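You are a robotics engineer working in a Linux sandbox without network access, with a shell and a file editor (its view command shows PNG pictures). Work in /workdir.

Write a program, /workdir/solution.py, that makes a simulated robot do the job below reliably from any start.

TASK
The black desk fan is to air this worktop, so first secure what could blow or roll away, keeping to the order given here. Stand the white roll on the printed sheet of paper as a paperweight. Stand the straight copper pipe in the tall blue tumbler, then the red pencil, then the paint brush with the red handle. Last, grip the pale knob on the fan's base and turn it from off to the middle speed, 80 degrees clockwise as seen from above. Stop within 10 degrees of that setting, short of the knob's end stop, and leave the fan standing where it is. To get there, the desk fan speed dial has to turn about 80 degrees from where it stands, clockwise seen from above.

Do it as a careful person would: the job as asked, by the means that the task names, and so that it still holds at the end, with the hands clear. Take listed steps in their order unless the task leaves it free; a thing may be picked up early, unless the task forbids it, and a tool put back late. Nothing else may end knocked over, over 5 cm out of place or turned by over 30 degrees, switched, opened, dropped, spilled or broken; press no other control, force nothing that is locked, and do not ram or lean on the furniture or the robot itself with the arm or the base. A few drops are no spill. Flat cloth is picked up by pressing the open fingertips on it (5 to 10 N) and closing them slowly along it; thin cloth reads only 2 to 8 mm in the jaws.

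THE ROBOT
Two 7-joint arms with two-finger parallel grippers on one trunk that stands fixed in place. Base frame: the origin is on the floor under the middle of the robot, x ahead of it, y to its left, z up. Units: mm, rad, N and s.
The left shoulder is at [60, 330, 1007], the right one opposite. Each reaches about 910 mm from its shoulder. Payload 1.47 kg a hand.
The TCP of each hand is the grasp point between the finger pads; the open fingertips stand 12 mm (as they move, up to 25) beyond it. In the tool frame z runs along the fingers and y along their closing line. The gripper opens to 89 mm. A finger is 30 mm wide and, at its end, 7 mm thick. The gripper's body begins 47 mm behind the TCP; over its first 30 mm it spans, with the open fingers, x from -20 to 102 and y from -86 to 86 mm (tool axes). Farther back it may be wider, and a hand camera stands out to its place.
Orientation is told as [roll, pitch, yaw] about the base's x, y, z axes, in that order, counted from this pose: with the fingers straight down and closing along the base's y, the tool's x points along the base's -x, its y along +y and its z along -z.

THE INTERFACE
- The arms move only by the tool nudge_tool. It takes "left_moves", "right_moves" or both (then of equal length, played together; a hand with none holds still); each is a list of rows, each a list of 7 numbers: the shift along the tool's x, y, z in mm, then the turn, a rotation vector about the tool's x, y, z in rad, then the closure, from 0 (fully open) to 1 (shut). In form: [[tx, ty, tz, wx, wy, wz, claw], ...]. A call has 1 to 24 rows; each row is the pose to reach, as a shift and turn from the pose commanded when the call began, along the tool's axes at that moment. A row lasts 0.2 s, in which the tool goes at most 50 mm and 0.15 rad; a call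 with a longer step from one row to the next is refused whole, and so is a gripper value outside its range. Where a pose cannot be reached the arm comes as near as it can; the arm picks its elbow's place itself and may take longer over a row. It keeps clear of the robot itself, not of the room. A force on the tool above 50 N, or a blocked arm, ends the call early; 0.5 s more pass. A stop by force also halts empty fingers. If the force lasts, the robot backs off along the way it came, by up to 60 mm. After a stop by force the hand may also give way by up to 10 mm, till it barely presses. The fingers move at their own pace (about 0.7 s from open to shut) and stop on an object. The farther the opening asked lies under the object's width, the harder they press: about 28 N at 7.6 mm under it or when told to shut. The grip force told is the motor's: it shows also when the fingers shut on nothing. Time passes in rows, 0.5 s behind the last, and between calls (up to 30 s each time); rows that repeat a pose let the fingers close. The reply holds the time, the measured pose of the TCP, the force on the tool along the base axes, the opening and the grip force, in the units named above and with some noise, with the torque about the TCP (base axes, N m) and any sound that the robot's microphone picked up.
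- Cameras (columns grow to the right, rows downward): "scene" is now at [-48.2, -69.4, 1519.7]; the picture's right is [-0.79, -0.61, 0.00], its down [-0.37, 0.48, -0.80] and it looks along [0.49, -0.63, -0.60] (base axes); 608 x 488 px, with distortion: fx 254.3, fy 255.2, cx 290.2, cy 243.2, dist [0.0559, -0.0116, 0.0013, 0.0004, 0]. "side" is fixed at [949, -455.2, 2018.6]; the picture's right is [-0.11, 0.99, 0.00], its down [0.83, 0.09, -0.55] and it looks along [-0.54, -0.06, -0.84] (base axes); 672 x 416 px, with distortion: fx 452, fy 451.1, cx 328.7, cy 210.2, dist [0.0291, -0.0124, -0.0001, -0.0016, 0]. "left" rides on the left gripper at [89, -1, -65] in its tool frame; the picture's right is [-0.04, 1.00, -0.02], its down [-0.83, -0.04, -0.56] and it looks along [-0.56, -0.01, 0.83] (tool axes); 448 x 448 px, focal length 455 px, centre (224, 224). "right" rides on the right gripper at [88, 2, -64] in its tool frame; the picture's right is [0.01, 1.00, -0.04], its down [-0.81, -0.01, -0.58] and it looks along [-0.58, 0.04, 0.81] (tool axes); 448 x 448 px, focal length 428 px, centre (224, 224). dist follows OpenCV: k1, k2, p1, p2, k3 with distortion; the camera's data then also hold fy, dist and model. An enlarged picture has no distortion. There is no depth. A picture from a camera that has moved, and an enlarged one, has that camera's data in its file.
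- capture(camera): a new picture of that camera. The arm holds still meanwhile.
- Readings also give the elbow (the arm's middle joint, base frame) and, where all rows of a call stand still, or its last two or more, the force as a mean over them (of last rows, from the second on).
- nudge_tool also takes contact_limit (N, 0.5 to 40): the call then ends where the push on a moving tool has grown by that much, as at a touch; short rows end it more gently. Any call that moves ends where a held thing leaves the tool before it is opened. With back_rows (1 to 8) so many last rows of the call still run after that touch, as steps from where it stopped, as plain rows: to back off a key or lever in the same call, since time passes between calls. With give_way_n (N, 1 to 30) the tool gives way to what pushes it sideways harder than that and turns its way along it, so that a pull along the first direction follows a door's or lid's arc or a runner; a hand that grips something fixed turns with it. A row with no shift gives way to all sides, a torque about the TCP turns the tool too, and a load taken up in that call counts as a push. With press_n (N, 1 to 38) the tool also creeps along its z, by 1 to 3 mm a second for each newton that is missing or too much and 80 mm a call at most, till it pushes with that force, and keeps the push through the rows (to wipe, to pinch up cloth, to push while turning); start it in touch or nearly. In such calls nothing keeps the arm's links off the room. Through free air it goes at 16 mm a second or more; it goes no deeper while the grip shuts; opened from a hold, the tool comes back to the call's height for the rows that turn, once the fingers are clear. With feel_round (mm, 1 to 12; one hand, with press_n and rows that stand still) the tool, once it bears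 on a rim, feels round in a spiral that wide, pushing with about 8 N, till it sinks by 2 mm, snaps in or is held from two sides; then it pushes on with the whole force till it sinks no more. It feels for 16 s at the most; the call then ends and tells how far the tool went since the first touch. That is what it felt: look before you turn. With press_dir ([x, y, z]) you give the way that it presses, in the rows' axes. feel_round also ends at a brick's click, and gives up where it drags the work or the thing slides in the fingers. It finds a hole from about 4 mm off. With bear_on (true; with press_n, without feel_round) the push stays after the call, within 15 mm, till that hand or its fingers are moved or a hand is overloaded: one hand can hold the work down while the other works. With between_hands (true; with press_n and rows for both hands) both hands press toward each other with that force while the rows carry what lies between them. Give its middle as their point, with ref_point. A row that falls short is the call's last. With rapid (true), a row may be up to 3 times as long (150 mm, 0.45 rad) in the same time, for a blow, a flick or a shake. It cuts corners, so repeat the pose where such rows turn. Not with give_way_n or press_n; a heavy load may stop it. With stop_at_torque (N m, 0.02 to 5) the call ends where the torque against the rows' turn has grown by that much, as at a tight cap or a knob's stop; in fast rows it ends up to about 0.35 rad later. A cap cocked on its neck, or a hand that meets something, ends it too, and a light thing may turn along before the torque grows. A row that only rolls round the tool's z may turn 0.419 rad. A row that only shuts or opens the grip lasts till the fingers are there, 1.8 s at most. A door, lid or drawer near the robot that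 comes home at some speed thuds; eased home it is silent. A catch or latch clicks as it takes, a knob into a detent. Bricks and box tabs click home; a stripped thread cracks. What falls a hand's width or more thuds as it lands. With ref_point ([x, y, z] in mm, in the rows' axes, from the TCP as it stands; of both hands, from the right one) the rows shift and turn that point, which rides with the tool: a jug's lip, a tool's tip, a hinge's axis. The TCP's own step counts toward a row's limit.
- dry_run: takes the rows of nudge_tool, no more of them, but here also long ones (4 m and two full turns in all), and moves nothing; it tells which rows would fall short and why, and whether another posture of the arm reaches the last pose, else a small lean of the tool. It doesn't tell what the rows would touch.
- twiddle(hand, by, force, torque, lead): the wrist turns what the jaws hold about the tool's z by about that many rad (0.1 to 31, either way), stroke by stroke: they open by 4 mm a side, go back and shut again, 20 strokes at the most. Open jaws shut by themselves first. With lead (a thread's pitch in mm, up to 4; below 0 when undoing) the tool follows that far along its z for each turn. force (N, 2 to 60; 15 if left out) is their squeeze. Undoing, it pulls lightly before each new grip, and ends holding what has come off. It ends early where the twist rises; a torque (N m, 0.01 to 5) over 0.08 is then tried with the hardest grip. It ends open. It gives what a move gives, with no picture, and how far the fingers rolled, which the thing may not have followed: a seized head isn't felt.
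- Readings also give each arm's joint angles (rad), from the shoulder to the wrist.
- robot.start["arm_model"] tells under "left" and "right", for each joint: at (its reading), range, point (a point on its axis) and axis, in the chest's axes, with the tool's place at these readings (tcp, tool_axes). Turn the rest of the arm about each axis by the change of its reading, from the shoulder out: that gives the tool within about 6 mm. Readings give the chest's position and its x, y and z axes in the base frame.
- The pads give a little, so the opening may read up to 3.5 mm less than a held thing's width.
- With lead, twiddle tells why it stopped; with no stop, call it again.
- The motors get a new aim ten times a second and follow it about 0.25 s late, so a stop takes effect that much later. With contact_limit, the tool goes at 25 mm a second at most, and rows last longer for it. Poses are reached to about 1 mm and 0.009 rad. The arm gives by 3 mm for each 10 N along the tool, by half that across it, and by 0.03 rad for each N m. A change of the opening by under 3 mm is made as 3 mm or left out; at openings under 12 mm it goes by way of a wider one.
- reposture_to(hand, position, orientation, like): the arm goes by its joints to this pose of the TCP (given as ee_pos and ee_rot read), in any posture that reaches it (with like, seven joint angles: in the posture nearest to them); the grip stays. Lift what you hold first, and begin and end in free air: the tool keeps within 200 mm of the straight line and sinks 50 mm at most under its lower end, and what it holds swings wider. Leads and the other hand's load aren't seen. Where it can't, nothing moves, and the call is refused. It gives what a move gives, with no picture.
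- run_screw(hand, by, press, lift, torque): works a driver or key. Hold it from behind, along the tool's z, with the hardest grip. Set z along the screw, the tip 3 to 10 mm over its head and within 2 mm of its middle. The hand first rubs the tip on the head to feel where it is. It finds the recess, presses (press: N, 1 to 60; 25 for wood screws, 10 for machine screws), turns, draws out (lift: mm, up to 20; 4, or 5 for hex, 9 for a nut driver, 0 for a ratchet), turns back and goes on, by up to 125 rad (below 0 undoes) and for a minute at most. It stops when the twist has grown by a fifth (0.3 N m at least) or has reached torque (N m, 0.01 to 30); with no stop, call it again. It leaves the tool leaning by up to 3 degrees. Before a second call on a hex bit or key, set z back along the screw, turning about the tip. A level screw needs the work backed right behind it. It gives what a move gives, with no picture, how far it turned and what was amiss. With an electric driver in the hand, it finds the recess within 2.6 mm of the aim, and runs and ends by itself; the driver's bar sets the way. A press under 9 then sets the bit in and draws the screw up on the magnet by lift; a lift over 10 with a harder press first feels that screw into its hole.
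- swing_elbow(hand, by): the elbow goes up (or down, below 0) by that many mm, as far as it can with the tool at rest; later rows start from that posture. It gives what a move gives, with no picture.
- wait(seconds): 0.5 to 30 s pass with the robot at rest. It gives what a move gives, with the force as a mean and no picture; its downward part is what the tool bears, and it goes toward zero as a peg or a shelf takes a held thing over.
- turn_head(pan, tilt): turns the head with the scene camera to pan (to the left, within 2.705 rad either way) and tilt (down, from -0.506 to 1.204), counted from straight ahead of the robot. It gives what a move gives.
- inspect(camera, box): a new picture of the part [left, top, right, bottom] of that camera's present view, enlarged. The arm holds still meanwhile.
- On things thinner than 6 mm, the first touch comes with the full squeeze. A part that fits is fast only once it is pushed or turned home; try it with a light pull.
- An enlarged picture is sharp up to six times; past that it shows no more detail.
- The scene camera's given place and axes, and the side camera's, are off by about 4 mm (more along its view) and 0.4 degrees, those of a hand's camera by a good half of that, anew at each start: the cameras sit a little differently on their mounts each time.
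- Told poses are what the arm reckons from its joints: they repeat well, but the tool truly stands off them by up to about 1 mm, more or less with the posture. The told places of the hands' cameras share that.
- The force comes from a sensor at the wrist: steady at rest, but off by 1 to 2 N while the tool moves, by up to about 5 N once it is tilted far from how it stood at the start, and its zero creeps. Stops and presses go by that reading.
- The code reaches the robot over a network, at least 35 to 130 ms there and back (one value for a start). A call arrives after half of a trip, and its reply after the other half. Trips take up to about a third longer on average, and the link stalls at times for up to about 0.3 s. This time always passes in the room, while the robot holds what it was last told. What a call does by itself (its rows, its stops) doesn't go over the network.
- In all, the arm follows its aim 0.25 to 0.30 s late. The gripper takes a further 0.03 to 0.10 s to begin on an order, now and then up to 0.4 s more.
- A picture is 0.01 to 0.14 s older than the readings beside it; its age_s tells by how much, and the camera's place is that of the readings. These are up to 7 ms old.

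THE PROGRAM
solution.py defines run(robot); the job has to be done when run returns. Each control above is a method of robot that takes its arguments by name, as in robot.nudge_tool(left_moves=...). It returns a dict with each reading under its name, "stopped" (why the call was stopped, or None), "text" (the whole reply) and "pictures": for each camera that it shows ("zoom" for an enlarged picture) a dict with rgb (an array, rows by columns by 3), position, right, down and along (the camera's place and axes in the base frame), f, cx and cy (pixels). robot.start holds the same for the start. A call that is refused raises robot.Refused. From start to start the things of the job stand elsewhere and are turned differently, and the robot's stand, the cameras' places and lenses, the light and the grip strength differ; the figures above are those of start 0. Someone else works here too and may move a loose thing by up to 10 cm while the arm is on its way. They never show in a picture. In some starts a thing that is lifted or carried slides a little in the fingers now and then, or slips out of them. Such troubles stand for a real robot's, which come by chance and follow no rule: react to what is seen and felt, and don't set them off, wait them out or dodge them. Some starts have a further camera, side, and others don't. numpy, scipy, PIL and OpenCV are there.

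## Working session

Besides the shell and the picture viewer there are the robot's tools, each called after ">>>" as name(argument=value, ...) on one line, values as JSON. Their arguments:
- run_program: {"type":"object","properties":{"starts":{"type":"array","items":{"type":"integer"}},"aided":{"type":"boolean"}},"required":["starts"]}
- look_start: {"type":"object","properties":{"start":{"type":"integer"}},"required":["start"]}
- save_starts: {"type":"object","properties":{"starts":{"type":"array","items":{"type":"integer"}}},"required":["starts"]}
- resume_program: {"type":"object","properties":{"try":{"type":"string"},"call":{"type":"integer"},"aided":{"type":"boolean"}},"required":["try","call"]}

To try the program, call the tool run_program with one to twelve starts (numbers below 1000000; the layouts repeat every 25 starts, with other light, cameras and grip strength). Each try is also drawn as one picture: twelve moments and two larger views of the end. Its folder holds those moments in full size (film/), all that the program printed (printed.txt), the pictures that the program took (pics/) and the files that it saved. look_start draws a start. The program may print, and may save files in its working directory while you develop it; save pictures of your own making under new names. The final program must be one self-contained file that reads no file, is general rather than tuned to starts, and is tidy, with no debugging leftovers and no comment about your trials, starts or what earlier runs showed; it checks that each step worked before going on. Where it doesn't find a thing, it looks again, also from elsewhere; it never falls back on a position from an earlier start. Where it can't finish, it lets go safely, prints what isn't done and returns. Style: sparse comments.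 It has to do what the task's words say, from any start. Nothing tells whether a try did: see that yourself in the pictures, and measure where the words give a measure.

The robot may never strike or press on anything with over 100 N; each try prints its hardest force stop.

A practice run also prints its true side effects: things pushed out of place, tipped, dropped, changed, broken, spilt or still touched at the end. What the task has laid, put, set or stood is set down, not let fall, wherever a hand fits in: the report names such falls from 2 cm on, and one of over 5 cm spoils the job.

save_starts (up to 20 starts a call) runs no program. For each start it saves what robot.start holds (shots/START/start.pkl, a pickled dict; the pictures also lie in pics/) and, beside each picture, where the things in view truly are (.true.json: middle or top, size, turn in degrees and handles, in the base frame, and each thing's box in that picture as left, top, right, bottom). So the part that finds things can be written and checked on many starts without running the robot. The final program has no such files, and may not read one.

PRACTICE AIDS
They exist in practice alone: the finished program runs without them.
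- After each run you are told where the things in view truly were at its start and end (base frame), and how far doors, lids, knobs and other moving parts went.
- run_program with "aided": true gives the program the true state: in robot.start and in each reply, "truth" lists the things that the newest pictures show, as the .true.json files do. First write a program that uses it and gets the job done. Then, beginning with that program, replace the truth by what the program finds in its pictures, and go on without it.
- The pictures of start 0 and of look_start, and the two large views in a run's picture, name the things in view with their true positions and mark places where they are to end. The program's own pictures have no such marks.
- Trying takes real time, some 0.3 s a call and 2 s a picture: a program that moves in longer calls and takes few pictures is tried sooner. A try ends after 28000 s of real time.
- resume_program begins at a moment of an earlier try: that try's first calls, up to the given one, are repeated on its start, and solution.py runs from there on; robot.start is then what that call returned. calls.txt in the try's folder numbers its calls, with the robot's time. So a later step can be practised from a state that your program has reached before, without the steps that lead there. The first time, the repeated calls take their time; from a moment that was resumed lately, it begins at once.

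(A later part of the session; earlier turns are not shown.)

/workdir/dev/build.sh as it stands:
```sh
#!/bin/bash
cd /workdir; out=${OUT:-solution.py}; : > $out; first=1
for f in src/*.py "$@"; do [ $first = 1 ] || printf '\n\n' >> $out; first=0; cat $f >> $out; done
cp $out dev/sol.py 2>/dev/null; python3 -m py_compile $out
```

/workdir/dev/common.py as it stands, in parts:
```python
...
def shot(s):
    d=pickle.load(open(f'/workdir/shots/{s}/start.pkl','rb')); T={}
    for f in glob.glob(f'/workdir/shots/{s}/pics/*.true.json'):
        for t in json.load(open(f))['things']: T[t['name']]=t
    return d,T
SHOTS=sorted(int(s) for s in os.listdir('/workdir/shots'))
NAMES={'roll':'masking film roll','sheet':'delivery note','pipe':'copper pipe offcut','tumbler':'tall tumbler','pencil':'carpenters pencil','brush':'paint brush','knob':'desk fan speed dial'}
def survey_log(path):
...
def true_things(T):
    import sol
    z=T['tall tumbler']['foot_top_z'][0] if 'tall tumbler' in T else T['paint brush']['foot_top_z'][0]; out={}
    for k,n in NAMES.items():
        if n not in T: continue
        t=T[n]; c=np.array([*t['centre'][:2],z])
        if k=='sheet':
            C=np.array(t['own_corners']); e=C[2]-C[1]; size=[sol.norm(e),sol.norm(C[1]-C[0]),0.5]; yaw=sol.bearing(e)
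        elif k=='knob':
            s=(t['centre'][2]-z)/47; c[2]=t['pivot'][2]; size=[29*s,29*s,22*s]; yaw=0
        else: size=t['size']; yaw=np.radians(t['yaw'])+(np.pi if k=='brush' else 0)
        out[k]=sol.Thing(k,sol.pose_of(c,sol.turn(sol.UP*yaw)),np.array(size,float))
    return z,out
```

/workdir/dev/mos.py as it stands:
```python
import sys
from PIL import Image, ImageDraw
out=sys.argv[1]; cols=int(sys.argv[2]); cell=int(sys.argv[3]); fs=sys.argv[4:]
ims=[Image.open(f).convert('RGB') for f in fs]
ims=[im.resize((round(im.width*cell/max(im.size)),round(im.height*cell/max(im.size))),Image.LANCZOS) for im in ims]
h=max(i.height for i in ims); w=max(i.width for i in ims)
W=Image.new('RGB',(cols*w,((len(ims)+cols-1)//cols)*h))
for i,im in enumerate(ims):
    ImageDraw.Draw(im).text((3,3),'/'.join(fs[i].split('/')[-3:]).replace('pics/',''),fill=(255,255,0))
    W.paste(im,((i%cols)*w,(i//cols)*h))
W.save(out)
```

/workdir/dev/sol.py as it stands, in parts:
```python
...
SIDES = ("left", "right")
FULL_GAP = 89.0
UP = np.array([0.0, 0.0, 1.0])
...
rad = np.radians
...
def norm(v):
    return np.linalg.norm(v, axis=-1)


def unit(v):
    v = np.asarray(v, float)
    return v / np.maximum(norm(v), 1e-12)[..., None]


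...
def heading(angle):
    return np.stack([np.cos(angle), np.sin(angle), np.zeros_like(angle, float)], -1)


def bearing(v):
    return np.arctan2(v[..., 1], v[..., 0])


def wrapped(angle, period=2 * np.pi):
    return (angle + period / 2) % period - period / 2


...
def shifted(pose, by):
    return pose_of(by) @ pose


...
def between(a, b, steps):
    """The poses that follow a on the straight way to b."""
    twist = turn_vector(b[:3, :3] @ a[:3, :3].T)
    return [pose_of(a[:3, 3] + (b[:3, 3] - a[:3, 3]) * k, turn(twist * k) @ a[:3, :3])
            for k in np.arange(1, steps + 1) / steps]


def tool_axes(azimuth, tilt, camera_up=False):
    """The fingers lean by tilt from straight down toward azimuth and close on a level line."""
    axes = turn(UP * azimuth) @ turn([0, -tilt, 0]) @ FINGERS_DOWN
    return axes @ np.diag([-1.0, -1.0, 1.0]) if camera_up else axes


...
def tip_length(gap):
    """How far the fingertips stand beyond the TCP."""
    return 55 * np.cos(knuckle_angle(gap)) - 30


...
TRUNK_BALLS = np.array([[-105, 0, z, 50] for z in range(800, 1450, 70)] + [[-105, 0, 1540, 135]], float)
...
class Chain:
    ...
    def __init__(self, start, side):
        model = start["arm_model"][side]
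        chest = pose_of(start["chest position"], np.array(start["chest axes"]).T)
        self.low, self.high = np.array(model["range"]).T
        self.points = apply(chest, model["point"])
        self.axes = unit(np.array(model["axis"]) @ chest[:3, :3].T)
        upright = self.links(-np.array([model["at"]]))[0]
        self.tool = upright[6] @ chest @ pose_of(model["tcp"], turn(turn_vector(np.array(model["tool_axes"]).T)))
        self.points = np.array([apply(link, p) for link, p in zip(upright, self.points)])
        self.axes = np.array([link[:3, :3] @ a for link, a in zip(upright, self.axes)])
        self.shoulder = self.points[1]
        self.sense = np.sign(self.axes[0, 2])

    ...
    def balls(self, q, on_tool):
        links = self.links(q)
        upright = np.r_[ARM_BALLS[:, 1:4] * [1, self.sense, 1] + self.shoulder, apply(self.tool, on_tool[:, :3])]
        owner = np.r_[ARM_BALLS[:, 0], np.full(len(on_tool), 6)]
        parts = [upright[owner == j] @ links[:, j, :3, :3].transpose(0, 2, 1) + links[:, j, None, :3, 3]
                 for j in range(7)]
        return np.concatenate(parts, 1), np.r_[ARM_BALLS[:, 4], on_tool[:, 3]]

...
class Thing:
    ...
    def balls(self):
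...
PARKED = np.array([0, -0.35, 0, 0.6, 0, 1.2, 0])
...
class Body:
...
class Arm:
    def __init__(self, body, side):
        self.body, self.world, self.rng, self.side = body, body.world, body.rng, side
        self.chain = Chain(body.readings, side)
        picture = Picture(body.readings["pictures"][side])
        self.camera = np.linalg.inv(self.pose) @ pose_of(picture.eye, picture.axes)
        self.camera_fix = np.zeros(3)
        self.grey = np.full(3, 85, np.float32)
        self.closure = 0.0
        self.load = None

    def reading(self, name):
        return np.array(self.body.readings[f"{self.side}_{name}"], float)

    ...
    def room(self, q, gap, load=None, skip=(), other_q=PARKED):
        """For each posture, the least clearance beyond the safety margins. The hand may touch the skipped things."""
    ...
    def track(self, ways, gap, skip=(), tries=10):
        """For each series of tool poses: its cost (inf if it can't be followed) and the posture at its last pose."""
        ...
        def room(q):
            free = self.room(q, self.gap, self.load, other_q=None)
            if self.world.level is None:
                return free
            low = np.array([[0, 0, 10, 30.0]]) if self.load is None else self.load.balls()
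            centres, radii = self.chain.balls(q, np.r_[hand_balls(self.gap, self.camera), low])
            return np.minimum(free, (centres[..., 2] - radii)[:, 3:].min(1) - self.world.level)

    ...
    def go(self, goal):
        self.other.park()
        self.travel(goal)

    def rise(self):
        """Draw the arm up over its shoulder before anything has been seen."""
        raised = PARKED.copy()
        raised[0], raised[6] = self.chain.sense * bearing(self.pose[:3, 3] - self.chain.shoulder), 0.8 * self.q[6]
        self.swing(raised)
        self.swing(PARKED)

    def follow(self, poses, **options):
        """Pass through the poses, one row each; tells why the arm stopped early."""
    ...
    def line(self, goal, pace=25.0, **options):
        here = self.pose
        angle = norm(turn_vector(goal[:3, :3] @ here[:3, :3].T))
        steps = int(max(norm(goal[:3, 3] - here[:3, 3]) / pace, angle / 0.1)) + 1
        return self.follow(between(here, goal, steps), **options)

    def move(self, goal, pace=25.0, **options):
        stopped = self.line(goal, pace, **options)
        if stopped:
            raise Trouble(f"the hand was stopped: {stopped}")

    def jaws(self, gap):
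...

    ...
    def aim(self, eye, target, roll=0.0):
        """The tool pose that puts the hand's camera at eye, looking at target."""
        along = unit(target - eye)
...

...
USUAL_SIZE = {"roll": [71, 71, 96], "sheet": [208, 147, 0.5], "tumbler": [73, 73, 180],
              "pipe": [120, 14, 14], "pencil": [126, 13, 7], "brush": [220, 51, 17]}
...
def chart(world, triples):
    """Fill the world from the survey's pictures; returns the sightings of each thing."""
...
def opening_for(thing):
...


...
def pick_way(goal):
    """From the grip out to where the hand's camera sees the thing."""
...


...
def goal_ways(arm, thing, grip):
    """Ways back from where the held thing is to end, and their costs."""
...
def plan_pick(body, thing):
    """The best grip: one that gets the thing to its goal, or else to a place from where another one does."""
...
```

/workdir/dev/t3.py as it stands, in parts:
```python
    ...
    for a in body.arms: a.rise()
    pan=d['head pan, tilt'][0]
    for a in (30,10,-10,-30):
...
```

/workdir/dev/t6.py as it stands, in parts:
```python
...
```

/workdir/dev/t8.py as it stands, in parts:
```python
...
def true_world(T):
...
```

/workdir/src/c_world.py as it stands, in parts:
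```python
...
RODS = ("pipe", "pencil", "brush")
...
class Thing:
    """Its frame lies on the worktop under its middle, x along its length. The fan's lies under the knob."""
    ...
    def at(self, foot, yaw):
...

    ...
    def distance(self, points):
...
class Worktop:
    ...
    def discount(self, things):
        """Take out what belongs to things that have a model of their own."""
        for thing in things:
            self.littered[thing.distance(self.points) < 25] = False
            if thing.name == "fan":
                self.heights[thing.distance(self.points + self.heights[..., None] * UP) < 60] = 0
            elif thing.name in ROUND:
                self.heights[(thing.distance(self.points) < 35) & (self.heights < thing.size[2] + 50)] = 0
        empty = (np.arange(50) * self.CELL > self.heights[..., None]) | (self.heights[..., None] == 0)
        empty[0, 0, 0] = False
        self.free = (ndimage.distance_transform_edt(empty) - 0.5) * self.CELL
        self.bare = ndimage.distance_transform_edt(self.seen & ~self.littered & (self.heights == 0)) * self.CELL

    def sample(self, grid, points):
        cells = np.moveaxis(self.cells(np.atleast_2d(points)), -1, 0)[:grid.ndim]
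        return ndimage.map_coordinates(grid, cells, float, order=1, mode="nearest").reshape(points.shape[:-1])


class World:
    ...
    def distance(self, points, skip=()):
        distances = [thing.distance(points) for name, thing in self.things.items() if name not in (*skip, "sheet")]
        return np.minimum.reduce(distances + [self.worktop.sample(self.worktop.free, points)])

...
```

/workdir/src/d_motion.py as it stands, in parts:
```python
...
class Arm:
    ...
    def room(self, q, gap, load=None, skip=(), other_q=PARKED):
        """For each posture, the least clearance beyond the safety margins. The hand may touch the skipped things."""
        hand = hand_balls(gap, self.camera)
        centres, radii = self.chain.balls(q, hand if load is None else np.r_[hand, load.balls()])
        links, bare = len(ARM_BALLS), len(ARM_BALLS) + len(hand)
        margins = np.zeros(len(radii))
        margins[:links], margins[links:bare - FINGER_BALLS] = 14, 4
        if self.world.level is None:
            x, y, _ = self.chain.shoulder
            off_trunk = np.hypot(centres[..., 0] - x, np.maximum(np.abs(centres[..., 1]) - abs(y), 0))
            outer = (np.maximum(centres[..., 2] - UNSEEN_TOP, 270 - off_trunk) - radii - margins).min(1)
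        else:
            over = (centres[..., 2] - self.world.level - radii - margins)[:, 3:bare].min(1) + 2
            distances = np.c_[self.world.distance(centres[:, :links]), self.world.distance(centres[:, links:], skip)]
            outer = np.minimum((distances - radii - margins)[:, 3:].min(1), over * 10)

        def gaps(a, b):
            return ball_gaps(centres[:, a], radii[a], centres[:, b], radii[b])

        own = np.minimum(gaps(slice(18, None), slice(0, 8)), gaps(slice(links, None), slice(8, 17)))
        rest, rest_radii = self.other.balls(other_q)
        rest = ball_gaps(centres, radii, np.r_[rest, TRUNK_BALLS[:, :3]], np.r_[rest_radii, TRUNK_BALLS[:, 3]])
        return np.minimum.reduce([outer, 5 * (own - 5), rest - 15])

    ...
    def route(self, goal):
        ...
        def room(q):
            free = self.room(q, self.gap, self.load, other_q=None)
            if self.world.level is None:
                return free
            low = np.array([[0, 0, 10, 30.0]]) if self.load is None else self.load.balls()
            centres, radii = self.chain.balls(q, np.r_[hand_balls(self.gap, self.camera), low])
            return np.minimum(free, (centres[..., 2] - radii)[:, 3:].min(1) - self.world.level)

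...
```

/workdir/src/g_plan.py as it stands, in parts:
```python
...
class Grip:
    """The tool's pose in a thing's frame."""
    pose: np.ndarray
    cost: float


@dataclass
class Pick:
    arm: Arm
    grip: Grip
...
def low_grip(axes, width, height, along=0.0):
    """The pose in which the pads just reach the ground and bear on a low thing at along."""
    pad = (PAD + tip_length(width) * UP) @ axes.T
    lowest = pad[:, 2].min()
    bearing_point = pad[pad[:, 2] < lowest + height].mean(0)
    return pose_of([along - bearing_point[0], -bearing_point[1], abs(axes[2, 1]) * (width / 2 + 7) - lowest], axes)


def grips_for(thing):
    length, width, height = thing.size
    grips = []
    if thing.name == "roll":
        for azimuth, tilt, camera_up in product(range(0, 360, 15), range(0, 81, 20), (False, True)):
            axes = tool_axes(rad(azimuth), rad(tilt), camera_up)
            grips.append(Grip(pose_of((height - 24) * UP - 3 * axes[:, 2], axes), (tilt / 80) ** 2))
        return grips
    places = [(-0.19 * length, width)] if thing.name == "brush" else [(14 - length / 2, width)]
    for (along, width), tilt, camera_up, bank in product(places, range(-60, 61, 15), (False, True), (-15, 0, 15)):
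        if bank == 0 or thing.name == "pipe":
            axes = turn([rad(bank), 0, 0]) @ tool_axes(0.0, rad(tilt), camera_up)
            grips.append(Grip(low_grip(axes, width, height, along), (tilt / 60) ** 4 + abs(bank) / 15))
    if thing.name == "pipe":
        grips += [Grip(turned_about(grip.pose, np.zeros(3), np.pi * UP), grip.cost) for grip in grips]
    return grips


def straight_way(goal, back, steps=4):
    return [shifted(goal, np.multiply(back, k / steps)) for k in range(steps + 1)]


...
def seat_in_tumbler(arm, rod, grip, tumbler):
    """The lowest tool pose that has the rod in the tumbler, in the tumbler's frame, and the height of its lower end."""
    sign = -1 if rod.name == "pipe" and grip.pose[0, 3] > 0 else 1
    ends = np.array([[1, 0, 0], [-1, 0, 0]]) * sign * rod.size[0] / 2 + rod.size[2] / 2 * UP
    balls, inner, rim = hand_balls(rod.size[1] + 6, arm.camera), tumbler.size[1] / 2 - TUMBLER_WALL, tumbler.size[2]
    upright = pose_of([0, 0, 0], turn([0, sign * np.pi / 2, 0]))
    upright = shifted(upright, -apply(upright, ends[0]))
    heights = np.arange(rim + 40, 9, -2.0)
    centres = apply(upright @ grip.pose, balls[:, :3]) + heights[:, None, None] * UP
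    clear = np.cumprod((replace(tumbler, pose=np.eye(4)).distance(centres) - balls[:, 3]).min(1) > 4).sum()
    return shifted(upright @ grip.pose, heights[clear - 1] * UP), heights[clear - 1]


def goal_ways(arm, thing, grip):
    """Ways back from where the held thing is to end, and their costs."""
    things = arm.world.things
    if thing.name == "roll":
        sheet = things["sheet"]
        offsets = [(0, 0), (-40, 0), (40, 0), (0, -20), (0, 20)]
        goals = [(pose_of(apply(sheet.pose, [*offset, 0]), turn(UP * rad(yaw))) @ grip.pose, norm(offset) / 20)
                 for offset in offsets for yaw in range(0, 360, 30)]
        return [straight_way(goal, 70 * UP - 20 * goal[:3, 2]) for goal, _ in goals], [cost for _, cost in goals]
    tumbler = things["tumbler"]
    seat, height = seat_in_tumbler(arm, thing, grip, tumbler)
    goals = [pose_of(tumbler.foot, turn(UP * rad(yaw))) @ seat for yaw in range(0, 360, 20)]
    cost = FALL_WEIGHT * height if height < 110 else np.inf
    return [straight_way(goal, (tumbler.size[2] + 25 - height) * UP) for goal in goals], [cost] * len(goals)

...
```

```bash
cd /workdir && python3 - <<'EOF'
p='/workdir/src/c_world.py'; s=open(p).read()
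s=s.replace("        empty[0, 0, 0] = False\n","")
s=s.replace("def sample(self, grid, points):","def sample(self, grid, points, beyond=0.0):").replace('order=1, mode="nearest")','order=1, cval=beyond)')
s=s.replace("self.worktop.sample(self.worktop.free, points)","self.worktop.sample(self.worktop.free, points, 500.0)")
open(p,'w').write(s)
EOF
cat > dev/x_phys.py <<'EOF'
import pickle
NAMES={'roll':'masking film roll','sheet':'delivery note','pipe':'copper pipe offcut','tumbler':'tall tumbler','pencil':'carpenters pencil','brush':'paint brush','knob':'desk fan speed dial'}
LOG=[]; TRUTH={}
np.set_printoptions(precision=1,suppress=True,linewidth=200)
_picture=Arm.picture
def picture(self,box=None,tag=''):
    p=_picture(self,box); rd=self.body.readings
    TRUTH.update({t['name']:t for t in rd.get('truth',[])})
    LOG.append((self.side,dict({k:v for k,v in rd.items() if k not in('pictures','arm_model')},tag=tag),rd['pictures'][self.side if box is None else 'zoom'],p.hidden))
    return p
Arm.picture=picture
def tr(n):
    t=TRUTH[NAMES[n]]; return {k:t[k] for k in ('centre','yaw','tilt','foot_top_z','now') if k in t}

def survey_stop(body, azimuth):
    target = TRUNK_BALLS[0, :3] * [1, 1, 0] + 880 * heading(azimuth) + 1060 * UP
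    arm = min(body.arms, key=lambda arm: norm(target - arm.chain.shoulder))
    away = (target - arm.chain.shoulder) * [1, 1, 0]
    out, across = unit(away), np.cross(UP, unit(away))
    options = list(product(np.clip(norm(away) - 430, 210, 320) + np.array([0, -40, 40, 80]), (640, 610)))
    ways = [[arm.aim(arm.chain.shoulder + reach * out + height * UP + shift, target)
             for shift in (-35 * across, 55 * out + 10 * UP, 35 * across)] for reach, height in options]
    costs, postures = arm.track(ways, FULL_GAP, tries=30)
    best = np.argmin(costs + 0.3 * np.arange(len(ways)))
    arm.go(postures[best])
    pictures = [arm.picture()]
    for pose in ways[best][1::-1]:
        arm.move(pose)
        pictures.append(arm.picture())
    return pictures

def look(body, target, distance, elevations, skip, tag):
    options=[]
    eyes=np.array([target+distance*(np.cos(rad(e))*heading(rad(a))+np.sin(rad(e))*UP) for e in elevations for a in range(0,360,20)])
    pref=np.repeat(np.arange(len(elevations)),18)*0.7
    k=np.linspace(30/distance,1,25)[:,None,None]
    sight=body.world.distance(target+k*(eyes-target),skip).min(0)
    pref=pref+4*np.clip(1-sight/60,0,2)**2
    for arm in body.arms:
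        for roll in (0,np.pi):
            c,q=arm.track([[arm.aim(e,target,roll)] for e in eyes],FULL_GAP,tries=6)
            i=np.argmin(c+pref); options.append((c[i]+pref[i],arm,q[i]))
    c,arm,q=min(options,key=lambda o:o[0])
    if np.isinf(c): print('no look',tag); return
    arm.go(q); return arm.picture(tag=tag)

def true_thing(w,n):
    t=TRUTH[NAMES[n]]
    if n=='sheet':
        C=np.array(t['own_corners']); e=C[2]-C[1]; size=[norm(e),norm(C[1]-C[0]),0.5]; yaw=bearing(e)
    else: size=t['size']; yaw=rad(t['yaw'])+(np.pi if n=='brush' else 0)
    if n=='pipe': size=[size[0],14,14]
    w.things[n]=Thing(n,None,np.array(size,float)).at([*t['centre'][:2],w.level],yaw); return w.things[n]

def st(arm,what): print('  ',what,arm.pose[:3,3],'F',arm.reading('force'),'gap',arm.gap,arm.reading('grip_force'),'t',arm.body.readings['t'],arm.body.readings['text'][:110].split('\n')[0] if arm.body.readings['stopped'] else '')

def transfer(body,n):
    w=body.world
    look(body,w.things[n].middle,340,(75,60,45) if n in RODS else (55,45,70),[n],'look '+n)
    th=true_thing(w,n); p=plan_pick(body,th); arm=p.arm; G=p.grip.pose
    print(n,arm.side,'tilt',np.degrees(np.arccos(-G[2,2])),G[0,2],'up' if G[2,0]>0 else 'down',p.cost,p.relay is not None,tr(n))
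    arm.go(p.posture); arm.picture(tag='glance '+n); print('  glance',tr(n))
    if norm(true_thing(w,n).foot-th.foot)>4: print('  MOVED'); return False
    goal=th.pose@G; way=pick_way(goal)
    arm.jaws(opening_for(th)); arm.move(way[1])
    if n=='roll': arm.move(goal,5,contact_limit=8)
    else:
        lift=(tip_length(th.size[1])-tip_length(arm.gap))*-goal[2,2]
        arm.move(shifted(goal,5*UP),7); st(arm,'above')
        r=arm.line(shifted(goal,-(6+lift)*UP),1.2,contact_limit=4); st(arm,'touch'); print('   err',arm.pose[2,3]-goal[2,3]+lift)
        goal=shifted(goal,(arm.pose[2,3]-goal[2,3]+lift+1)*UP); arm.move(goal); st(arm,'raised')
    arm.jaws(0); st(arm,'closed'); arm.picture(tag='closed '+n); print('  ',tr(n))
    arm.load=replace(th,pose=np.linalg.inv(arm.pose)@th.pose); del w.things[n]
    r=arm.follow(between(arm.pose,way[1],3)+between(way[1],way[-1],6)); st(arm,'lifted'); arm.picture(tag='lifted '+n); print('  ',tr(n))
    if p.relay is not None: ways,extra=[pick_way(p.relay@G)],[0]
    else: ways,extra=goal_ways(arm,th,p.grip)
    c,q=arm.track(ways,opening_for(th),['tumbler']*(n in RODS and p.relay is None)); i=np.argmin(c+extra); way=ways[i]
    try: arm.go(q[i])
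    except Trouble as e: print('  ',e)
    st(arm,'carried'); arm.picture(tag='carried '+n); print('  ',tr(n),tr('tumbler'),tr('sheet'))
    if arm.gap>4:
        if n=='roll' or p.relay is not None:
            arm.move(shifted(way[0],8*UP),15); arm.line(shifted(way[0],-6*UP),1.2,contact_limit=4)
        else: arm.line(way[0],8,contact_limit=4)
        st(arm,'down'); arm.picture(tag='down '+n); print('  ',tr(n))
        arm.jaws(th.size[1]+8 if n in RODS else 89); print(body.readings['text'][-200:]); arm.move(way[-1],15); arm.jaws(89); ok=p.relay is None
    else: ok=False; arm.jaws(89)
    arm.load=None; arm.picture(tag='after '+n); print('  after',tr(n),tr('tumbler'))
    if n=='roll' or not ok: true_thing(w,n)
    if ok and n in RODS: look(body,w.things['tumbler'].foot+180*UP,230,(89,84,78),['tumbler'],'inside '+n)
    if ok and n=='roll': look(body,w.things['roll'].middle,340,(55,45,70),['roll'],'placed roll')
    return ok

def run(robot):
  try:
    TRUTH.update({t['name']:t for t in robot.start.get('truth',[])})
    w=World(); body=Body(robot,w)
    for arm in body.arms: arm.rise()
    pan=robot.start['head pan, tilt'][0]
    chart(w,[survey_stop(body,pan+rad(a)) for a in (30,10,-10,-30)])
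    print('level',w.level,tr('tumbler')); w.level=TRUTH['tall tumbler']['foot_top_z'][0]
    for n in USUAL_SIZE: true_thing(w,n)
    w.worktop.discount(w.things.values())
    look(body,w.things['fan'].foot+50*UP,260,(50,42,35),[],'look knob')
    look(body,w.things['tumbler'].middle,360,(50,60,40),['tumbler'],'look tumbler')
    look(body,w.things['sheet'].middle,420,(70,55,45),[],'look sheet')
    for n in ('roll','pipe','pencil','brush'):
        for k in range(3):
            try:
                if transfer(body,n): break
            except Trouble as e:
                print('TROUBLE',e)
                if any(a.load for a in body.arms): return
  finally: pickle.dump((robot.start,LOG),open('log.pkl','wb'))
EOF
dev/build.sh dev/x_phys.py; cd dev;  export OMP_NUM_THREADS=1; python3 t8.py 2 7 8 13 16
```

```text
2 roll:FAIL | pipe:FAIL | pencil:FAIL | brush:FAIL 5
7 roll:l t60u f0 c2.6 | pipe:l t-0d f83 c5.0 | pencil:l t-15d f79 c4.8 | brush:FAIL 8
8 roll:l t60u f0 c1.1 | pipe:l t15u f81 c4.8 | pencil:FAIL | brush:l t30u f45 c3.1 8
13 roll:r t40u f0 c0.7 | pipe:r t30d f79 c4.7 | pencil:r t15u f77 c4.6 | brush:FAIL 8
16 roll:FAIL | pipe:FAIL | pencil:FAIL | brush:FAIL 6
```

>>> run_program(starts=[4], aided=true)

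```text
start 4: the program ran to its end; ended at 209 s after 132 calls; force stops 0; side effects: none; picture: runs/009_start4/film.png
truly, at the start (base frame, mm): masking film roll middle [871.0, -252.0, 882.0], turned 5.0 degrees; delivery note middle [875.0, -578.0, 838.0], its own corners [[818.0, -473.0, 838.0], [756.0, -596.0, 838.0], [931.0, -684.0, 838.0], [993.0, -560.0, 838.0]], 100% lying open; copper pipe offcut middle [652.0, -345.0, 844.0], turned -63.0 degrees; tall tumbler middle [674.0, -633.0, 921.0], turned 89.0 degrees; carpenters pencil middle [601.0, -456.0, 841.0], turned -109.0 degrees; paint brush middle [890.0, -358.0, 845.0], turned 171.0 degrees; desk fan speed dial middle [602.0, -852.0, 882.0], turned to 0.0 degrees (shut 0.0, open 120.0)
truly, at the end (base frame, mm): masking film roll middle [875.0, -576.0, 882.0], turned -93.0 degrees; delivery note middle [874.0, -578.0, 838.0], its own corners [[818.0, -473.0, 838.0], [756.0, -596.0, 838.0], [931.0, -683.0, 838.0], [992.0, -560.0, 838.0]], 100% lying open; copper pipe offcut middle [663.0, -646.0, 897.0], turned 55.0 degrees; tall tumbler middle [671.0, -637.0, 921.0], turned 88.0 degrees; carpenters pencil middle [683.0, -647.0, 896.0], turned 45.0 degrees; paint brush middle [669.0, -637.0, 943.0], turned -116.0 degrees; desk fan speed dial middle [602.0, -852.0, 882.0], turned to 0.0 degrees (shut 0.0, open 120.0); desk fan vanes middle [628.0, -849.0, 1084.0], turned to 0.0 degrees (shut 0.0, open 180.0); desk fan middle [667.0, -845.0, 1023.0], turned -84.0 degrees
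truly, parts that move: desk fan speed dial turns from 0 (shut) to 120 (open) degrees: 0 at the start, 0 to 0 on the way, 0 at the end; desk fan vanes turns from 0 (shut) to 180 (open) degrees: 0 at the start, 0 to 0 on the way, 0 at the end; shallow glass cupboard door turns from 0 (shut) to 100 (open) degrees: 0 at the start, 0 to 0 on the way, 0 at the end; outer curved door turns from 0 (shut) to 80 (open) degrees: 15.3 at the start, 15.3 to 15.3 on the way, 15.3 at the end
   {'centre': [674.0, -634.0, 1086.0], 'yaw': -75.0, 'tilt': 92, 'foot_top_z': [1027.0, 1145.0]} {'centre': [674.0, -633.0, 921.0], 'yaw': 89.0, 'tilt': 0, 'foot_top_z': [838.0, 1005.0]} {'centre': [874.0, -578.0, 838.0]}
   down [ 669.7 -607.6 1026.5] F [ 0.6 -0.4  0.6] gap 12.0 26.7 t 159.8 
   {'centre': [675.0, -633.0, 976.0], 'yaw': -78.0, 'tilt': 91, 'foot_top_z': [917.0, 1035.0]}
.0]
right joints allow a turn about the tool's z of: [1.222, -4.887]
chest position: [0.1, -0.1, 1007.0]
chest axes: [[1.0, 0.0, 0.0], [0.0, 1.0, 0.0], [0.0, 0.0, 1.0]]
head pan, tilt: [-0.464, 0.674]
  after {'centre': [684.0, -635.0, 895.0], 'yaw': 62.0, 'tilt': 71, 'foot_top_z': [839.0, 951.0]} {'centre': [674.0, -633.0, 921.0], 'yaw': 89.0, 'tilt': 0, 'foot_top_z': [838.0, 1005.0]}
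brush right tilt 29.999999999999993 0.49999999999999994 up 2.7207679161536262 False {'centre': [890.0, -358.0, 845.0], 'yaw': 171.0, 'tilt': 0, 'foot_top_z': [838.0, 853.0]}
  glance {'centre': [890.0, -358.0, 845.0], 'yaw': 171.0, 'tilt': 0, 'foot_top_z': [838.0, 853.0]}
   above [ 848.  -350.7  870.6] F [ 0.3 -0.2  0.3] gap 74.1 0.1 t 177.4 
   touch [ 847.6 -351.5  859.3] F [-0.4 -0.1  0.9] gap 74.1 0.7 t 180.9 t: 180.9
   err -1.1905464450179108
   raised [ 846.8 -350.8  865. ] F [ 0.  -0.5  0. ] gap 74.1 0.1 t 181.8 
   closed [ 847.  -350.8  865.4] F [ 0.  -0.3  0.3] gap 47.6 27.4 t 183.4 
   {'centre': [891.0, -356.0, 846.0], 'yaw': 170.0, 'tilt': 2, 'foot_top_z': [837.0, 854.0]}
   lifted [ 802.7 -344.8  967.4] F [-0.1 -0.3 -0.6] gap 47.6 27.2 t 186.2 
   {'centre': [846.0, -350.0, 948.0], 'yaw': 170.0, 'tilt': 2, 'foot_top_z': [939.0, 957.0]}
   carried [ 670.7 -613.5 1175.5] F [ 0.4  0.  -0.3] gap 47.6 27.0 t 192.2 
   {'centre': [676.0, -632.0, 1133.0], 'yaw': -170.0, 'tilt': 90, 'foot_top_z': [1030.0, 1236.0]} {'centre': [674.0, -633.0, 921.0], 'yaw': 89.0, 'tilt': 0, 'foot_top_z': [838.0, 1005.0]} {'centre': [874.0, -578.0, 838.0]}
   down [ 669.8 -612.7 1033.3] F [0.8 0.4 0.2] gap 47.6 27.1 t 198.8 
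   {'centre': [675.0, -631.0, 990.0], 'yaw': -156.0, 'tilt': 90, 'foot_top_z': [887.0, 1093.0]}
.0]
right joints allow a turn about the tool's z of: [4.363, -1.745]
chest position: [0.1, -0.1, 1007.0]
chest axes: [[1.0, 0.0, 0.0], [0.0, 1.0, 0.0], [0.0, 0.0, 1.0]]
head pan, tilt: [-0.464, 0.674]
  after {'centre': [669.0, -637.0, 943.0], 'yaw': -116.0, 'tilt': 78, 'foot_top_z': [840.0, 1045.0]} {'centre': [671.0, -637.0, 921.0], 'yaw': 88.0, 'tilt': 0, 'foot_top_z': [838.0, 1005.0]}
```

```bash
cd /workdir && sed "s/'//g; s/\.0,/,/g; s/\.0\]/]/g" runs/009_start4/printed.txt | grep -v -e ^chest -e ^head -e '^]' -e 'joints allow' | cut -c1-130 | head -52; python3 dev/mos.py pics/m.png 8 240 $(ls runs/009_start4/pics/*.png | grep -v 000_ | tail -n +13)
```

```text
level 837.5 {centre: [674, -633, 921], yaw: 89, tilt: 0, foot_top_z: [838, 1005]}
roll right tilt 59.999999999999986 0.6123724356957945 up 1.0442610280401032 False {centre: [871, -252, 882], yaw: 5, tilt: 0, foot
  glance {centre: [871, -252, 882], yaw: 5, tilt: 0, foot_top_z: [838, 926]}
   closed [ 869.7 -254.   904. ] F [-0.3 -0.2  0.7] gap 65.1 26.9 t 64.3 
   {centre: [871, -251, 882], yaw: 5, tilt: 0, foot_top_z: [838, 926]}
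   lifted [ 819.3 -311.9  973.8] F [ 0.1  0.  -0.3] gap 65.1 26.2 t 67.9 
   {centre: [820, -309, 952], yaw: 4, tilt: 1, foot_top_z: [907, 996]}
   carried [ 861.2 -563.5  983.8] F [ 0.7 -0.6 -0.5] gap 65.1 27.0 t 73.7 
   {centre: [863, -563, 961], yaw: -90, tilt: 0, foot_top_z: [917, 1006]} {centre: [674, -633, 921], yaw: 89, tilt: 0, foot_top_z:
   down [ 872.9 -576.   904.9] F [ 0.2 -0.4  1.7] gap 65.1 27.2 t 78.4 t: 78.4
   {centre: [875, -576, 883], yaw: -91, tilt: 0, foot_top_z: [838, 927]}
.1]
  after {centre: [875, -576, 882], yaw: -93, tilt: 0, foot_top_z: [838, 926]} {centre: [674, -633, 921], yaw: 89, tilt: 0, foot_to
pipe right tilt 15.000000000000018 0.25881904510252074 down 4.503626693105048 False {centre: [652, -345, 844], yaw: -63, tilt: 0, 
  glance {centre: [652, -345, 844], yaw: -63, tilt: 0, foot_top_z: [838, 851]}
   above [ 631.5 -305.1  870.5] F [0.  0.  0.1] gap 40.0 0.1 t 101.0 
   touch [ 631.3 -304.5  864.2] F [ 0.1 -0.1  0.8] gap 40.0 0.0 t 103.5 t: 103.5
   err -0.7570697711234196
   raised [ 631.9 -305.1  866. ] F [ 0.  -0.1  0.2] gap 40.0 0.2 t 104.5 
   closed [ 632.  -305.1  866.1] F [ 0.1 -0.2  0.2] gap 11.3 27.3 t 106.1 
   {centre: [653, -344, 845], yaw: -63, tilt: 1, foot_top_z: [838, 851]}
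   lifted [ 621.4 -283.8  977.4] F [ 0.2 -0.3 -0.8] gap 11.3 27.0 t 108.7 
   {centre: [642, -323, 956], yaw: -63, tilt: 1, foot_top_z: [949, 963]}
   carried [ 669.6 -612.6 1132.2] F [ 0.9 -0.2 -0.2] gap 11.3 26.5 t 115.3 
   {centre: [674, -633, 1085], yaw: -37, tilt: 90, foot_top_z: [1030, 1141]} {centre: [674, -633, 921], yaw: 89, tilt: 0, foot_top
   down [ 671.2 -611.8 1022.6] F [ 0.5 -0.1  0.2] gap 11.3 26.6 t 120.4 
   {centre: [676, -632, 977], yaw: -38, tilt: 90, foot_top_z: [921, 1032]}
ints allow a turn about the tools z of: [0.873, -5.061]
heard: thud
  after {centre: [671, -638, 896], yaw: 49, tilt: 90, foot_top_z: [841, 950]} {centre: [674, -633, 921], yaw: 89, tilt: 0, foot_to
pencil right tilt 29.999999999999993 0.49999999999999994 down 4.399874353935238 False {centre: [601, -456, 841], yaw: -109, tilt: 
  glance {centre: [601, -456, 841], yaw: -109, tilt: 0, foot_top_z: [838, 844]}
   above [ 616.5 -412.   871.9] F [ 0.2 -0.1  0. ] gap 38.0 0.0 t 141.4 
   touch [ 616.6 -411.6  865.2] F [0.5 0.  0.9] gap 38.0 0.2 t 143.9 t: 143.9
   err -1.156722874454752
   raised [ 616.5 -411.9  867.6] F [ 0.1 -0.1  0. ] gap 38.0 0.0 t 144.8 
   closed [ 616.3 -411.8  866.5] F [ 0.2 -0.3  0.1] gap 12.0 26.7 t 146.4 
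   {centre: [601, -456, 841], yaw: -109, tilt: 0, foot_top_z: [838, 844]}
   lifted [ 630.2 -369.1  970.2] F [ 0.5 -0.1  0. ] gap 12.0 27.2 t 149.3 
   {centre: [615, -413, 945], yaw: -109, tilt: 0, foot_top_z: [942, 948]}
   carried [ 668.8 -608.  1134.7] F [ 0.8 -0.3  0.3] gap 12.0 26.9 t 154.6 
   {centre: [674, -634, 1086], yaw: -75, tilt: 92, foot_top_z: [1027, 1145]} {centre: [674, -633, 921], yaw: 89, tilt: 0, foot_top
   down [ 669.7 -607.6 1026.5] F [ 0.6 -0.4  0.6] gap 12.0 26.7 t 159.8 
   {centre: [675, -633, 976], yaw: -78, tilt: 91, foot_top_z: [917, 1035]}
  after {centre: [684, -635, 895], yaw: 62, tilt: 71, foot_top_z: [839, 951]} {centre: [674, -633, 921], yaw: 89, tilt: 0, foot_to
brush right tilt 29.999999999999993 0.49999999999999994 up 2.7207679161536262 False {centre: [890, -358, 845], yaw: 171, tilt: 0, 
  glance {centre: [890, -358, 845], yaw: 171, tilt: 0, foot_top_z: [838, 853]}
   above [ 848.  -350.7  870.6] F [ 0.3 -0.2  0.3] gap 74.1 0.1 t 177.4 
   touch [ 847.6 -351.5  859.3] F [-0.4 -0.1  0.9] gap 74.1 0.7 t 180.9 t: 180.9
   err -1.1905464450179108
   raised [ 846.8 -350.8  865. ] F [ 0.  -0.5  0. ] gap 74.1 0.1 t 181.8 
   closed [ 847.  -350.8  865.4] F [ 0.  -0.3  0.3] gap 47.6 27.4 t 183.4 
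```

View /workdir/pics/m.png

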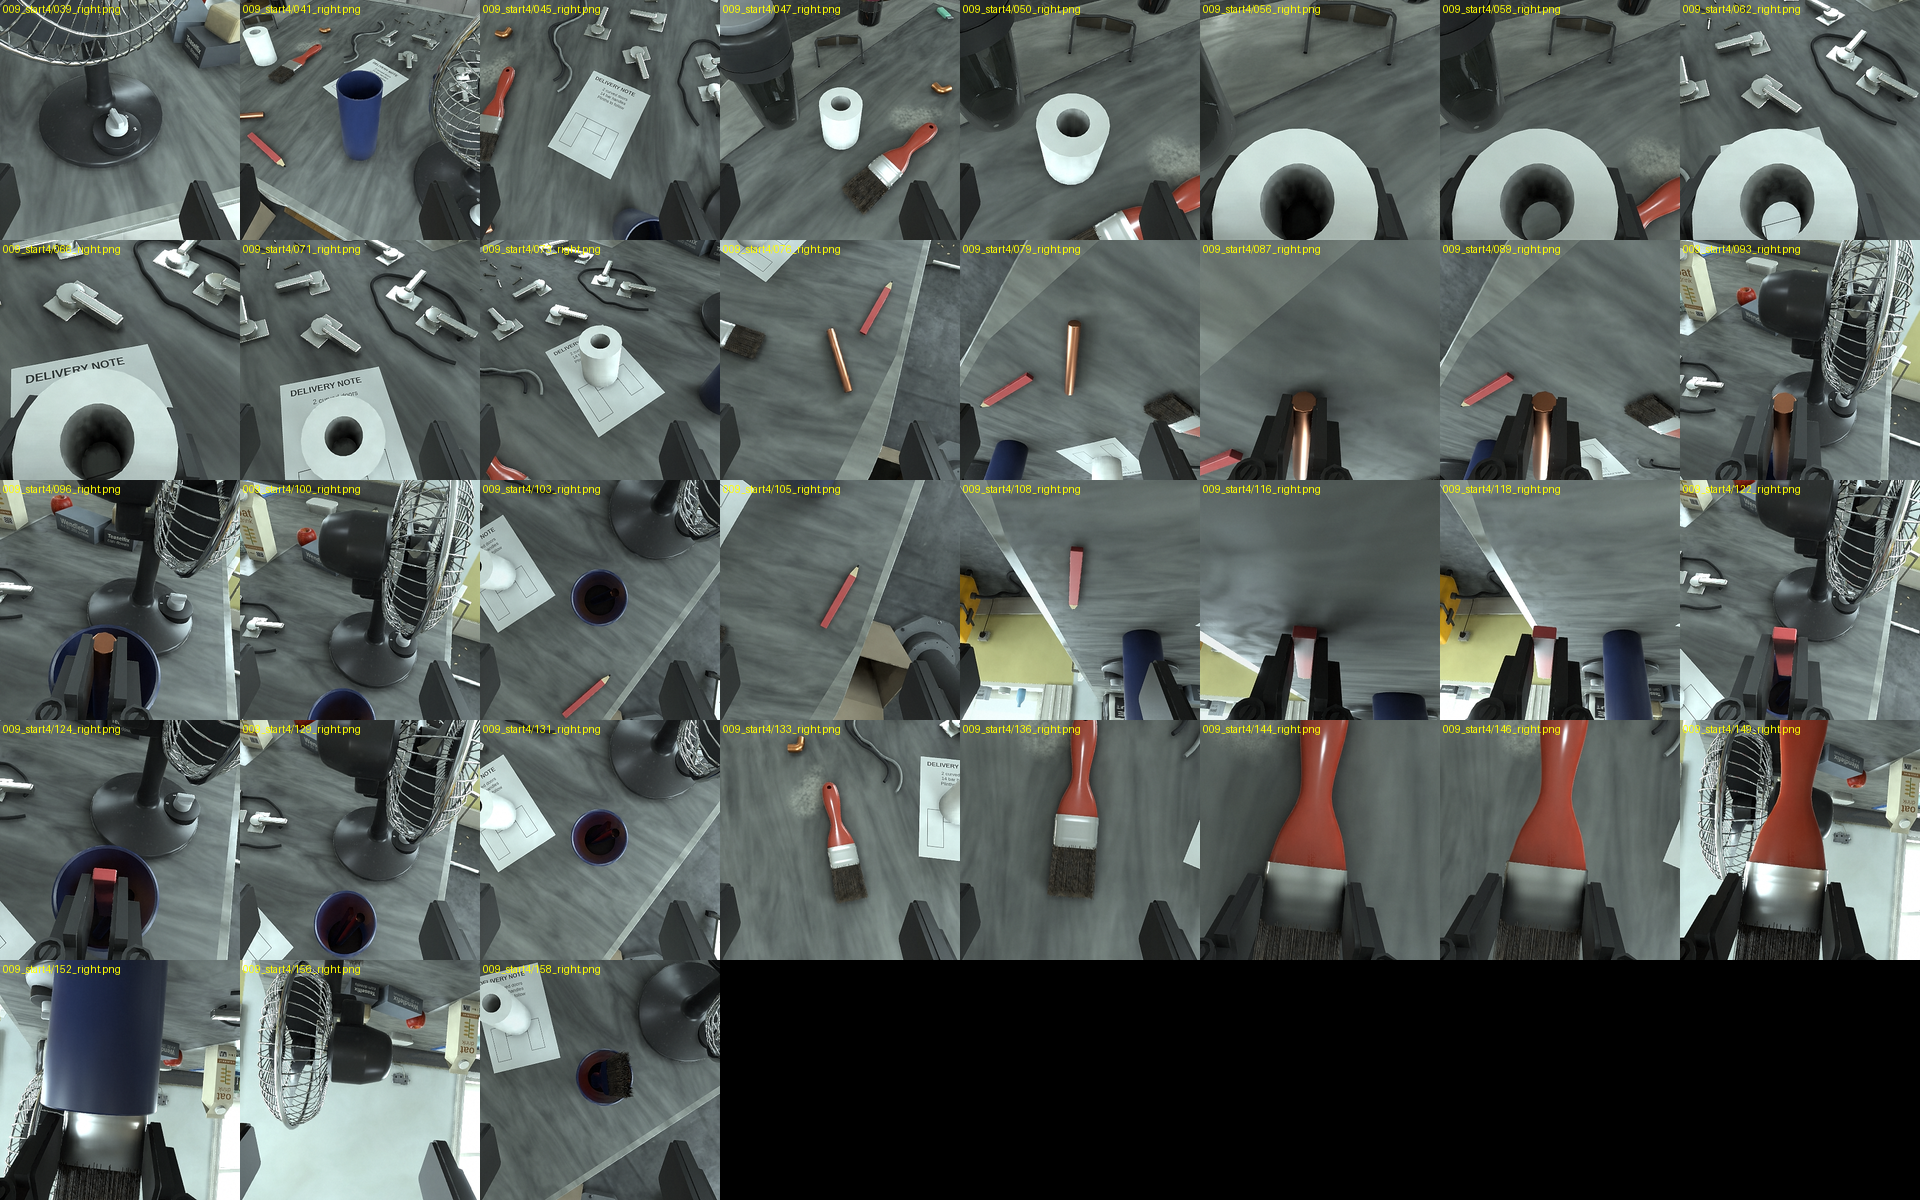

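```bash
cd /workdir
cd dev; cat > t9.py <<'EOF'
from t8 import *
for s in (2,16):
    d,T=shot(s); w,k=true_world(T); print(w.level,{n:t.foot for n,t in w.things.items()})
    r=Fake(d); r.q={k:PARKED.copy() for k in SIDES}; body=Body(r,w); body.readings.update(r.state())
    a=body.arms[0]; print(a.room(PARKED[None],89)); c,r=a.balls(); print(c[:6],r[:6])
for s in range(25):
    d,T=shot(s); w,k=true_world(T); o=[]
    for n in RODS:
        t=w.things[n]; sh=min(([60,330,0],[60,-330,0]),key=lambda p:norm((t.foot-p)[:2]))
        o.append(f"{n} {norm((t.foot-sh)[:2]):.0f} {np.degrees(wrapped(t.yaw-bearing(t.foot-sh))):.0f}")
    print(s,w.level,*o,sep=' | ')
EOF
python3 t9.py
```

```text
950.0 {'roll': array([423., 774., 950.]), 'sheet': array([734., 540., 950.]), 'pipe': array([477., 468., 950.]), 'tumbler': array([300., 536., 950.]), 'pencil': array([573., 563., 950.]), 'brush': array([534., 752., 950.]), 'fan': array([769., 140., 950.])}
[-132.]
[[  60.1  330.   846.8]
 [  60.1  330.   926.8]
 [  60.1  330.  1006.8]
 [  60.1  250.  1006.8]
 [  39.5  248.  1063.2]
 [  20.7  255.  1114.8]] [58. 56. 62. 58. 56. 56.]
954.0 {'roll': array([401., 848., 954.]), 'sheet': array([631., 554., 954.]), 'pipe': array([364., 461., 954.]), 'tumbler': array([528., 309., 954.]), 'pencil': array([285., 379., 954.]), 'brush': array([463., 766., 954.]), 'fan': array([642., 178., 954.])}
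[-169.1]
[[  59.6  329.8  847.1]
 [  59.6  329.8  927.1]
 [  59.6  329.8 1007.1]
 [  59.6  249.8 1007.1]
 [  39.   247.8 1063.5]
 [  20.2  254.8 1115.1]] [58. 56. 62. 58. 56. 56.]
0 | 876.0 | pipe 501 87 | pencil 467 -142 | brush 758 -178
1 | 933.0 | pipe 352 159 | pencil 404 68 | brush 633 14
2 | 950.0 | pipe 439 -39 | pencil 563 14 | brush 635 174
3 | 860.0 | pipe 530 21 | pencil 504 118 | brush 751 18
4 | 838.0 | pipe 592 -62 | pencil 555 -96 | brush 830 -7
5 | 875.0 | pipe 573 -102 | pencil 525 86 | brush 796 -28
6 | 922.0 | pipe 417 -17 | pencil 388 24 | brush 654 171
7 | 835.0 | pipe 669 47 | pencil 527 -27 | brush 818 -34
8 | 897.0 | pipe 685 -15 | pencil 688 34 | brush 794 -27
9 | 845.0 | pipe 593 157 | pencil 620 120 | brush 765 -64
10 | 943.0 | pipe 336 13 | pencil 252 114 | brush 593 6
11 | 921.0 | pipe 453 53 | pencil 482 32 | brush 755 16
12 | 854.0 | pipe 566 9 | pencil 447 -115 | brush 808 146
13 | 858.0 | pipe 725 116 | pencil 631 -27 | brush 812 126
14 | 927.0 | pipe 625 87 | pencil 477 -40 | brush 798 15
15 | 945.0 | pipe 560 7 | pencil 414 -20 | brush 650 177
16 | 954.0 | pipe 331 -28 | pencil 230 153 | brush 594 -171
17 | 958.0 | pipe 406 -24 | pencil 503 -132 | brush 613 8
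18 | 829.0 | pipe 453 119 | pencil 498 -74 | brush 641 17
19 | 853.0 | pipe 583 -180 | pencil 473 -127 | brush 753 -175
20 | 962.0 | pipe 296 59 | pencil 343 -179 | brush 558 -87
21 | 969.0 | pipe 325 96 | pencil 329 132 | brush 523 19
22 | 905.0 | pipe 569 103 | pencil 437 140 | brush 719 3
23 | 953.0 | pipe 645 42 | pencil 491 -125 | brush 721 8
24 | 934.0 | pipe 591 -17 | pencil 437 7 | brush 689 -10
```

```bash
cd /workdir && python3 - <<'EOF'
p='/workdir/src/d_motion.py'; s=open(p).read()
s=s.replace("[:, 3:bare].min(1) + 2","[:, 7:bare].min(1) + 2").replace("(centres[..., 2] - radii)[:, 3:].min(1) - self.world.level","(centres[..., 2] - radii)[:, 7:].min(1) - self.world.level")
open(p,'w').write(s)
p='/workdir/src/g_plan.py'; s=open(p).read()
i=s.index("    places = [(-0.19"); j=s.index("def straight_way")
s=s[:i]+'''    if thing.name == "brush":
        places = [(-0.19, width, 0), (-0.3, width, 1.5), (-0.42, width, 3), (0.12, 0.4 * width, 0), (0.36, 0.6 * width, 1)]
    else:
        places = [(share, width, 0) for share in (-0.38, -0.2, 0, 0.2, 0.38)]
    for (share, width, cost), tilt, camera_up in product(places, range(-60, 61, 15), (False, True)):
        pose = low_grip(tool_axes(0.0, rad(tilt), camera_up), width, height, share * length)
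        grips.append(Grip(pose, width, cost + (tilt / 60) ** 4))
    return grips


'''+s[j:]
s=s.replace("    pose: np.ndarray\n    cost: float\n\n\n@dataclass\nclass Pick","    pose: np.ndarray\n    width: float\n    cost: float\n\n\n@dataclass\nclass Pick")
s=s.replace("axes), (tilt / 80) ** 2))","axes), width, (tilt / 80) ** 2))")
s=s.replace("abs(axes[2, 1]) * (width / 2 + 7) - lowest","-lowest")
s=s.replace('sign = -1 if rod.name == "pipe" and','sign = -1 if rod.name != "brush" and')
s=s.replace("if height < 110 else","if height < 95 else")
open(p,'w').write(s)
p='/workdir/dev/x_phys.py'; s=open(p).read()
s=s.replace("tip_length(th.size[1])","tip_length(p.grip.width)").replace("arm.jaws(th.size[1]+8 if n in RODS else 89); print(body.readings['text'][-200:]);","arm.jaws(arm.gap+10 if n in RODS else 89); print('   heard',body.readings.pop('heard',None));")
open(p,'w').write(s)
EOF
dev/build.sh dev/x_phys.py; cd dev; cat > par.sh <<'EOF'
#!/bin/bash
# par.sh script args... : split args over two processes
export OMP_NUM_THREADS=1 OPENBLAS_NUM_THREADS=1; s=$1; shift; n=$((($#+1)/2))
python3 $s "${@:1:$n}" > /tmp/a.txt 2>&1 & python3 $s "${@:$((n+1))}" > /tmp/b.txt 2>&1; wait; cat /tmp/a.txt /tmp/b.txt | sed 's/np.float64//g'
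EOF
chmod +x par.sh; ./par.sh t8.py 2 7 8 10 12 13 15 16 17 20 21 23
```

```text
2 roll:l t20u f0 c0.4 | pipe:l t15d f85 c5.0 | pencil:l t15u f83 c4.9 | brush:l t-15u f47 c3.2 9
7 roll:l t60u f0 c2.6 | pipe:l t-0d f83 c5.0 | pencil:l t-0d f77 c4.6 | brush:l t15u f3 c4.0 7
8 roll:l t60u f0 c1.1 | pipe:l t15u f81 c4.8 | pencil:FAIL | brush:l t30u f45 c3.1 10
10 roll:l t20u f0 c0.4 | pipe:l t30d f81 c4.9 | pencil:l t15u f83 c4.9 | brush:l t0d f43 c2.9 10
12 roll:l t40u f0 c0.6 | pipe:l t-0d f84 c5.0 | pencil:l t15u f78 c4.7 | brush:l t-30u f110 c6.1 RELAY 9
13 roll:r t40u f0 c0.7 | pipe:r t30d f79 c4.7 | pencil:r t30u f77 c4.6 | brush:r t-45u f119 c6.5 RELAY 9
15 roll:r t40u f0 c0.6 | pipe:r t15u f84 c4.9 | pencil:r t15u f80 c4.8 | brush:r t-15u f46 c3.1 8
16 roll:l t20u f0 c0.4 | pipe:l t30d f82 c4.9 | pencil:l t15u f82 c4.9 | brush:l t-15u f48 c3.2 12
17 roll:l t20u f0 c0.5 | pipe:l t30u f81 c4.9 | pencil:l t15u f83 c4.9 | brush:l t0d f43 c2.9 9
20 roll:l t40u f0 c0.6 | pipe:l t30d f81 c4.9 | pencil:l t15d f83 c4.9 | brush:l t0d f43 c2.9 9
21 roll:l t40u f0 c0.6 | pipe:l t30u f80 c4.8 | pencil:l t15u f82 c4.8 | brush:l t0d f44 c2.9 10
23 roll:l t40u f0 c0.7 | pipe:l t15u f86 c5.8 | pencil:l t15d f82 c4.8 | brush:l t15u f46 c3.0 10
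```

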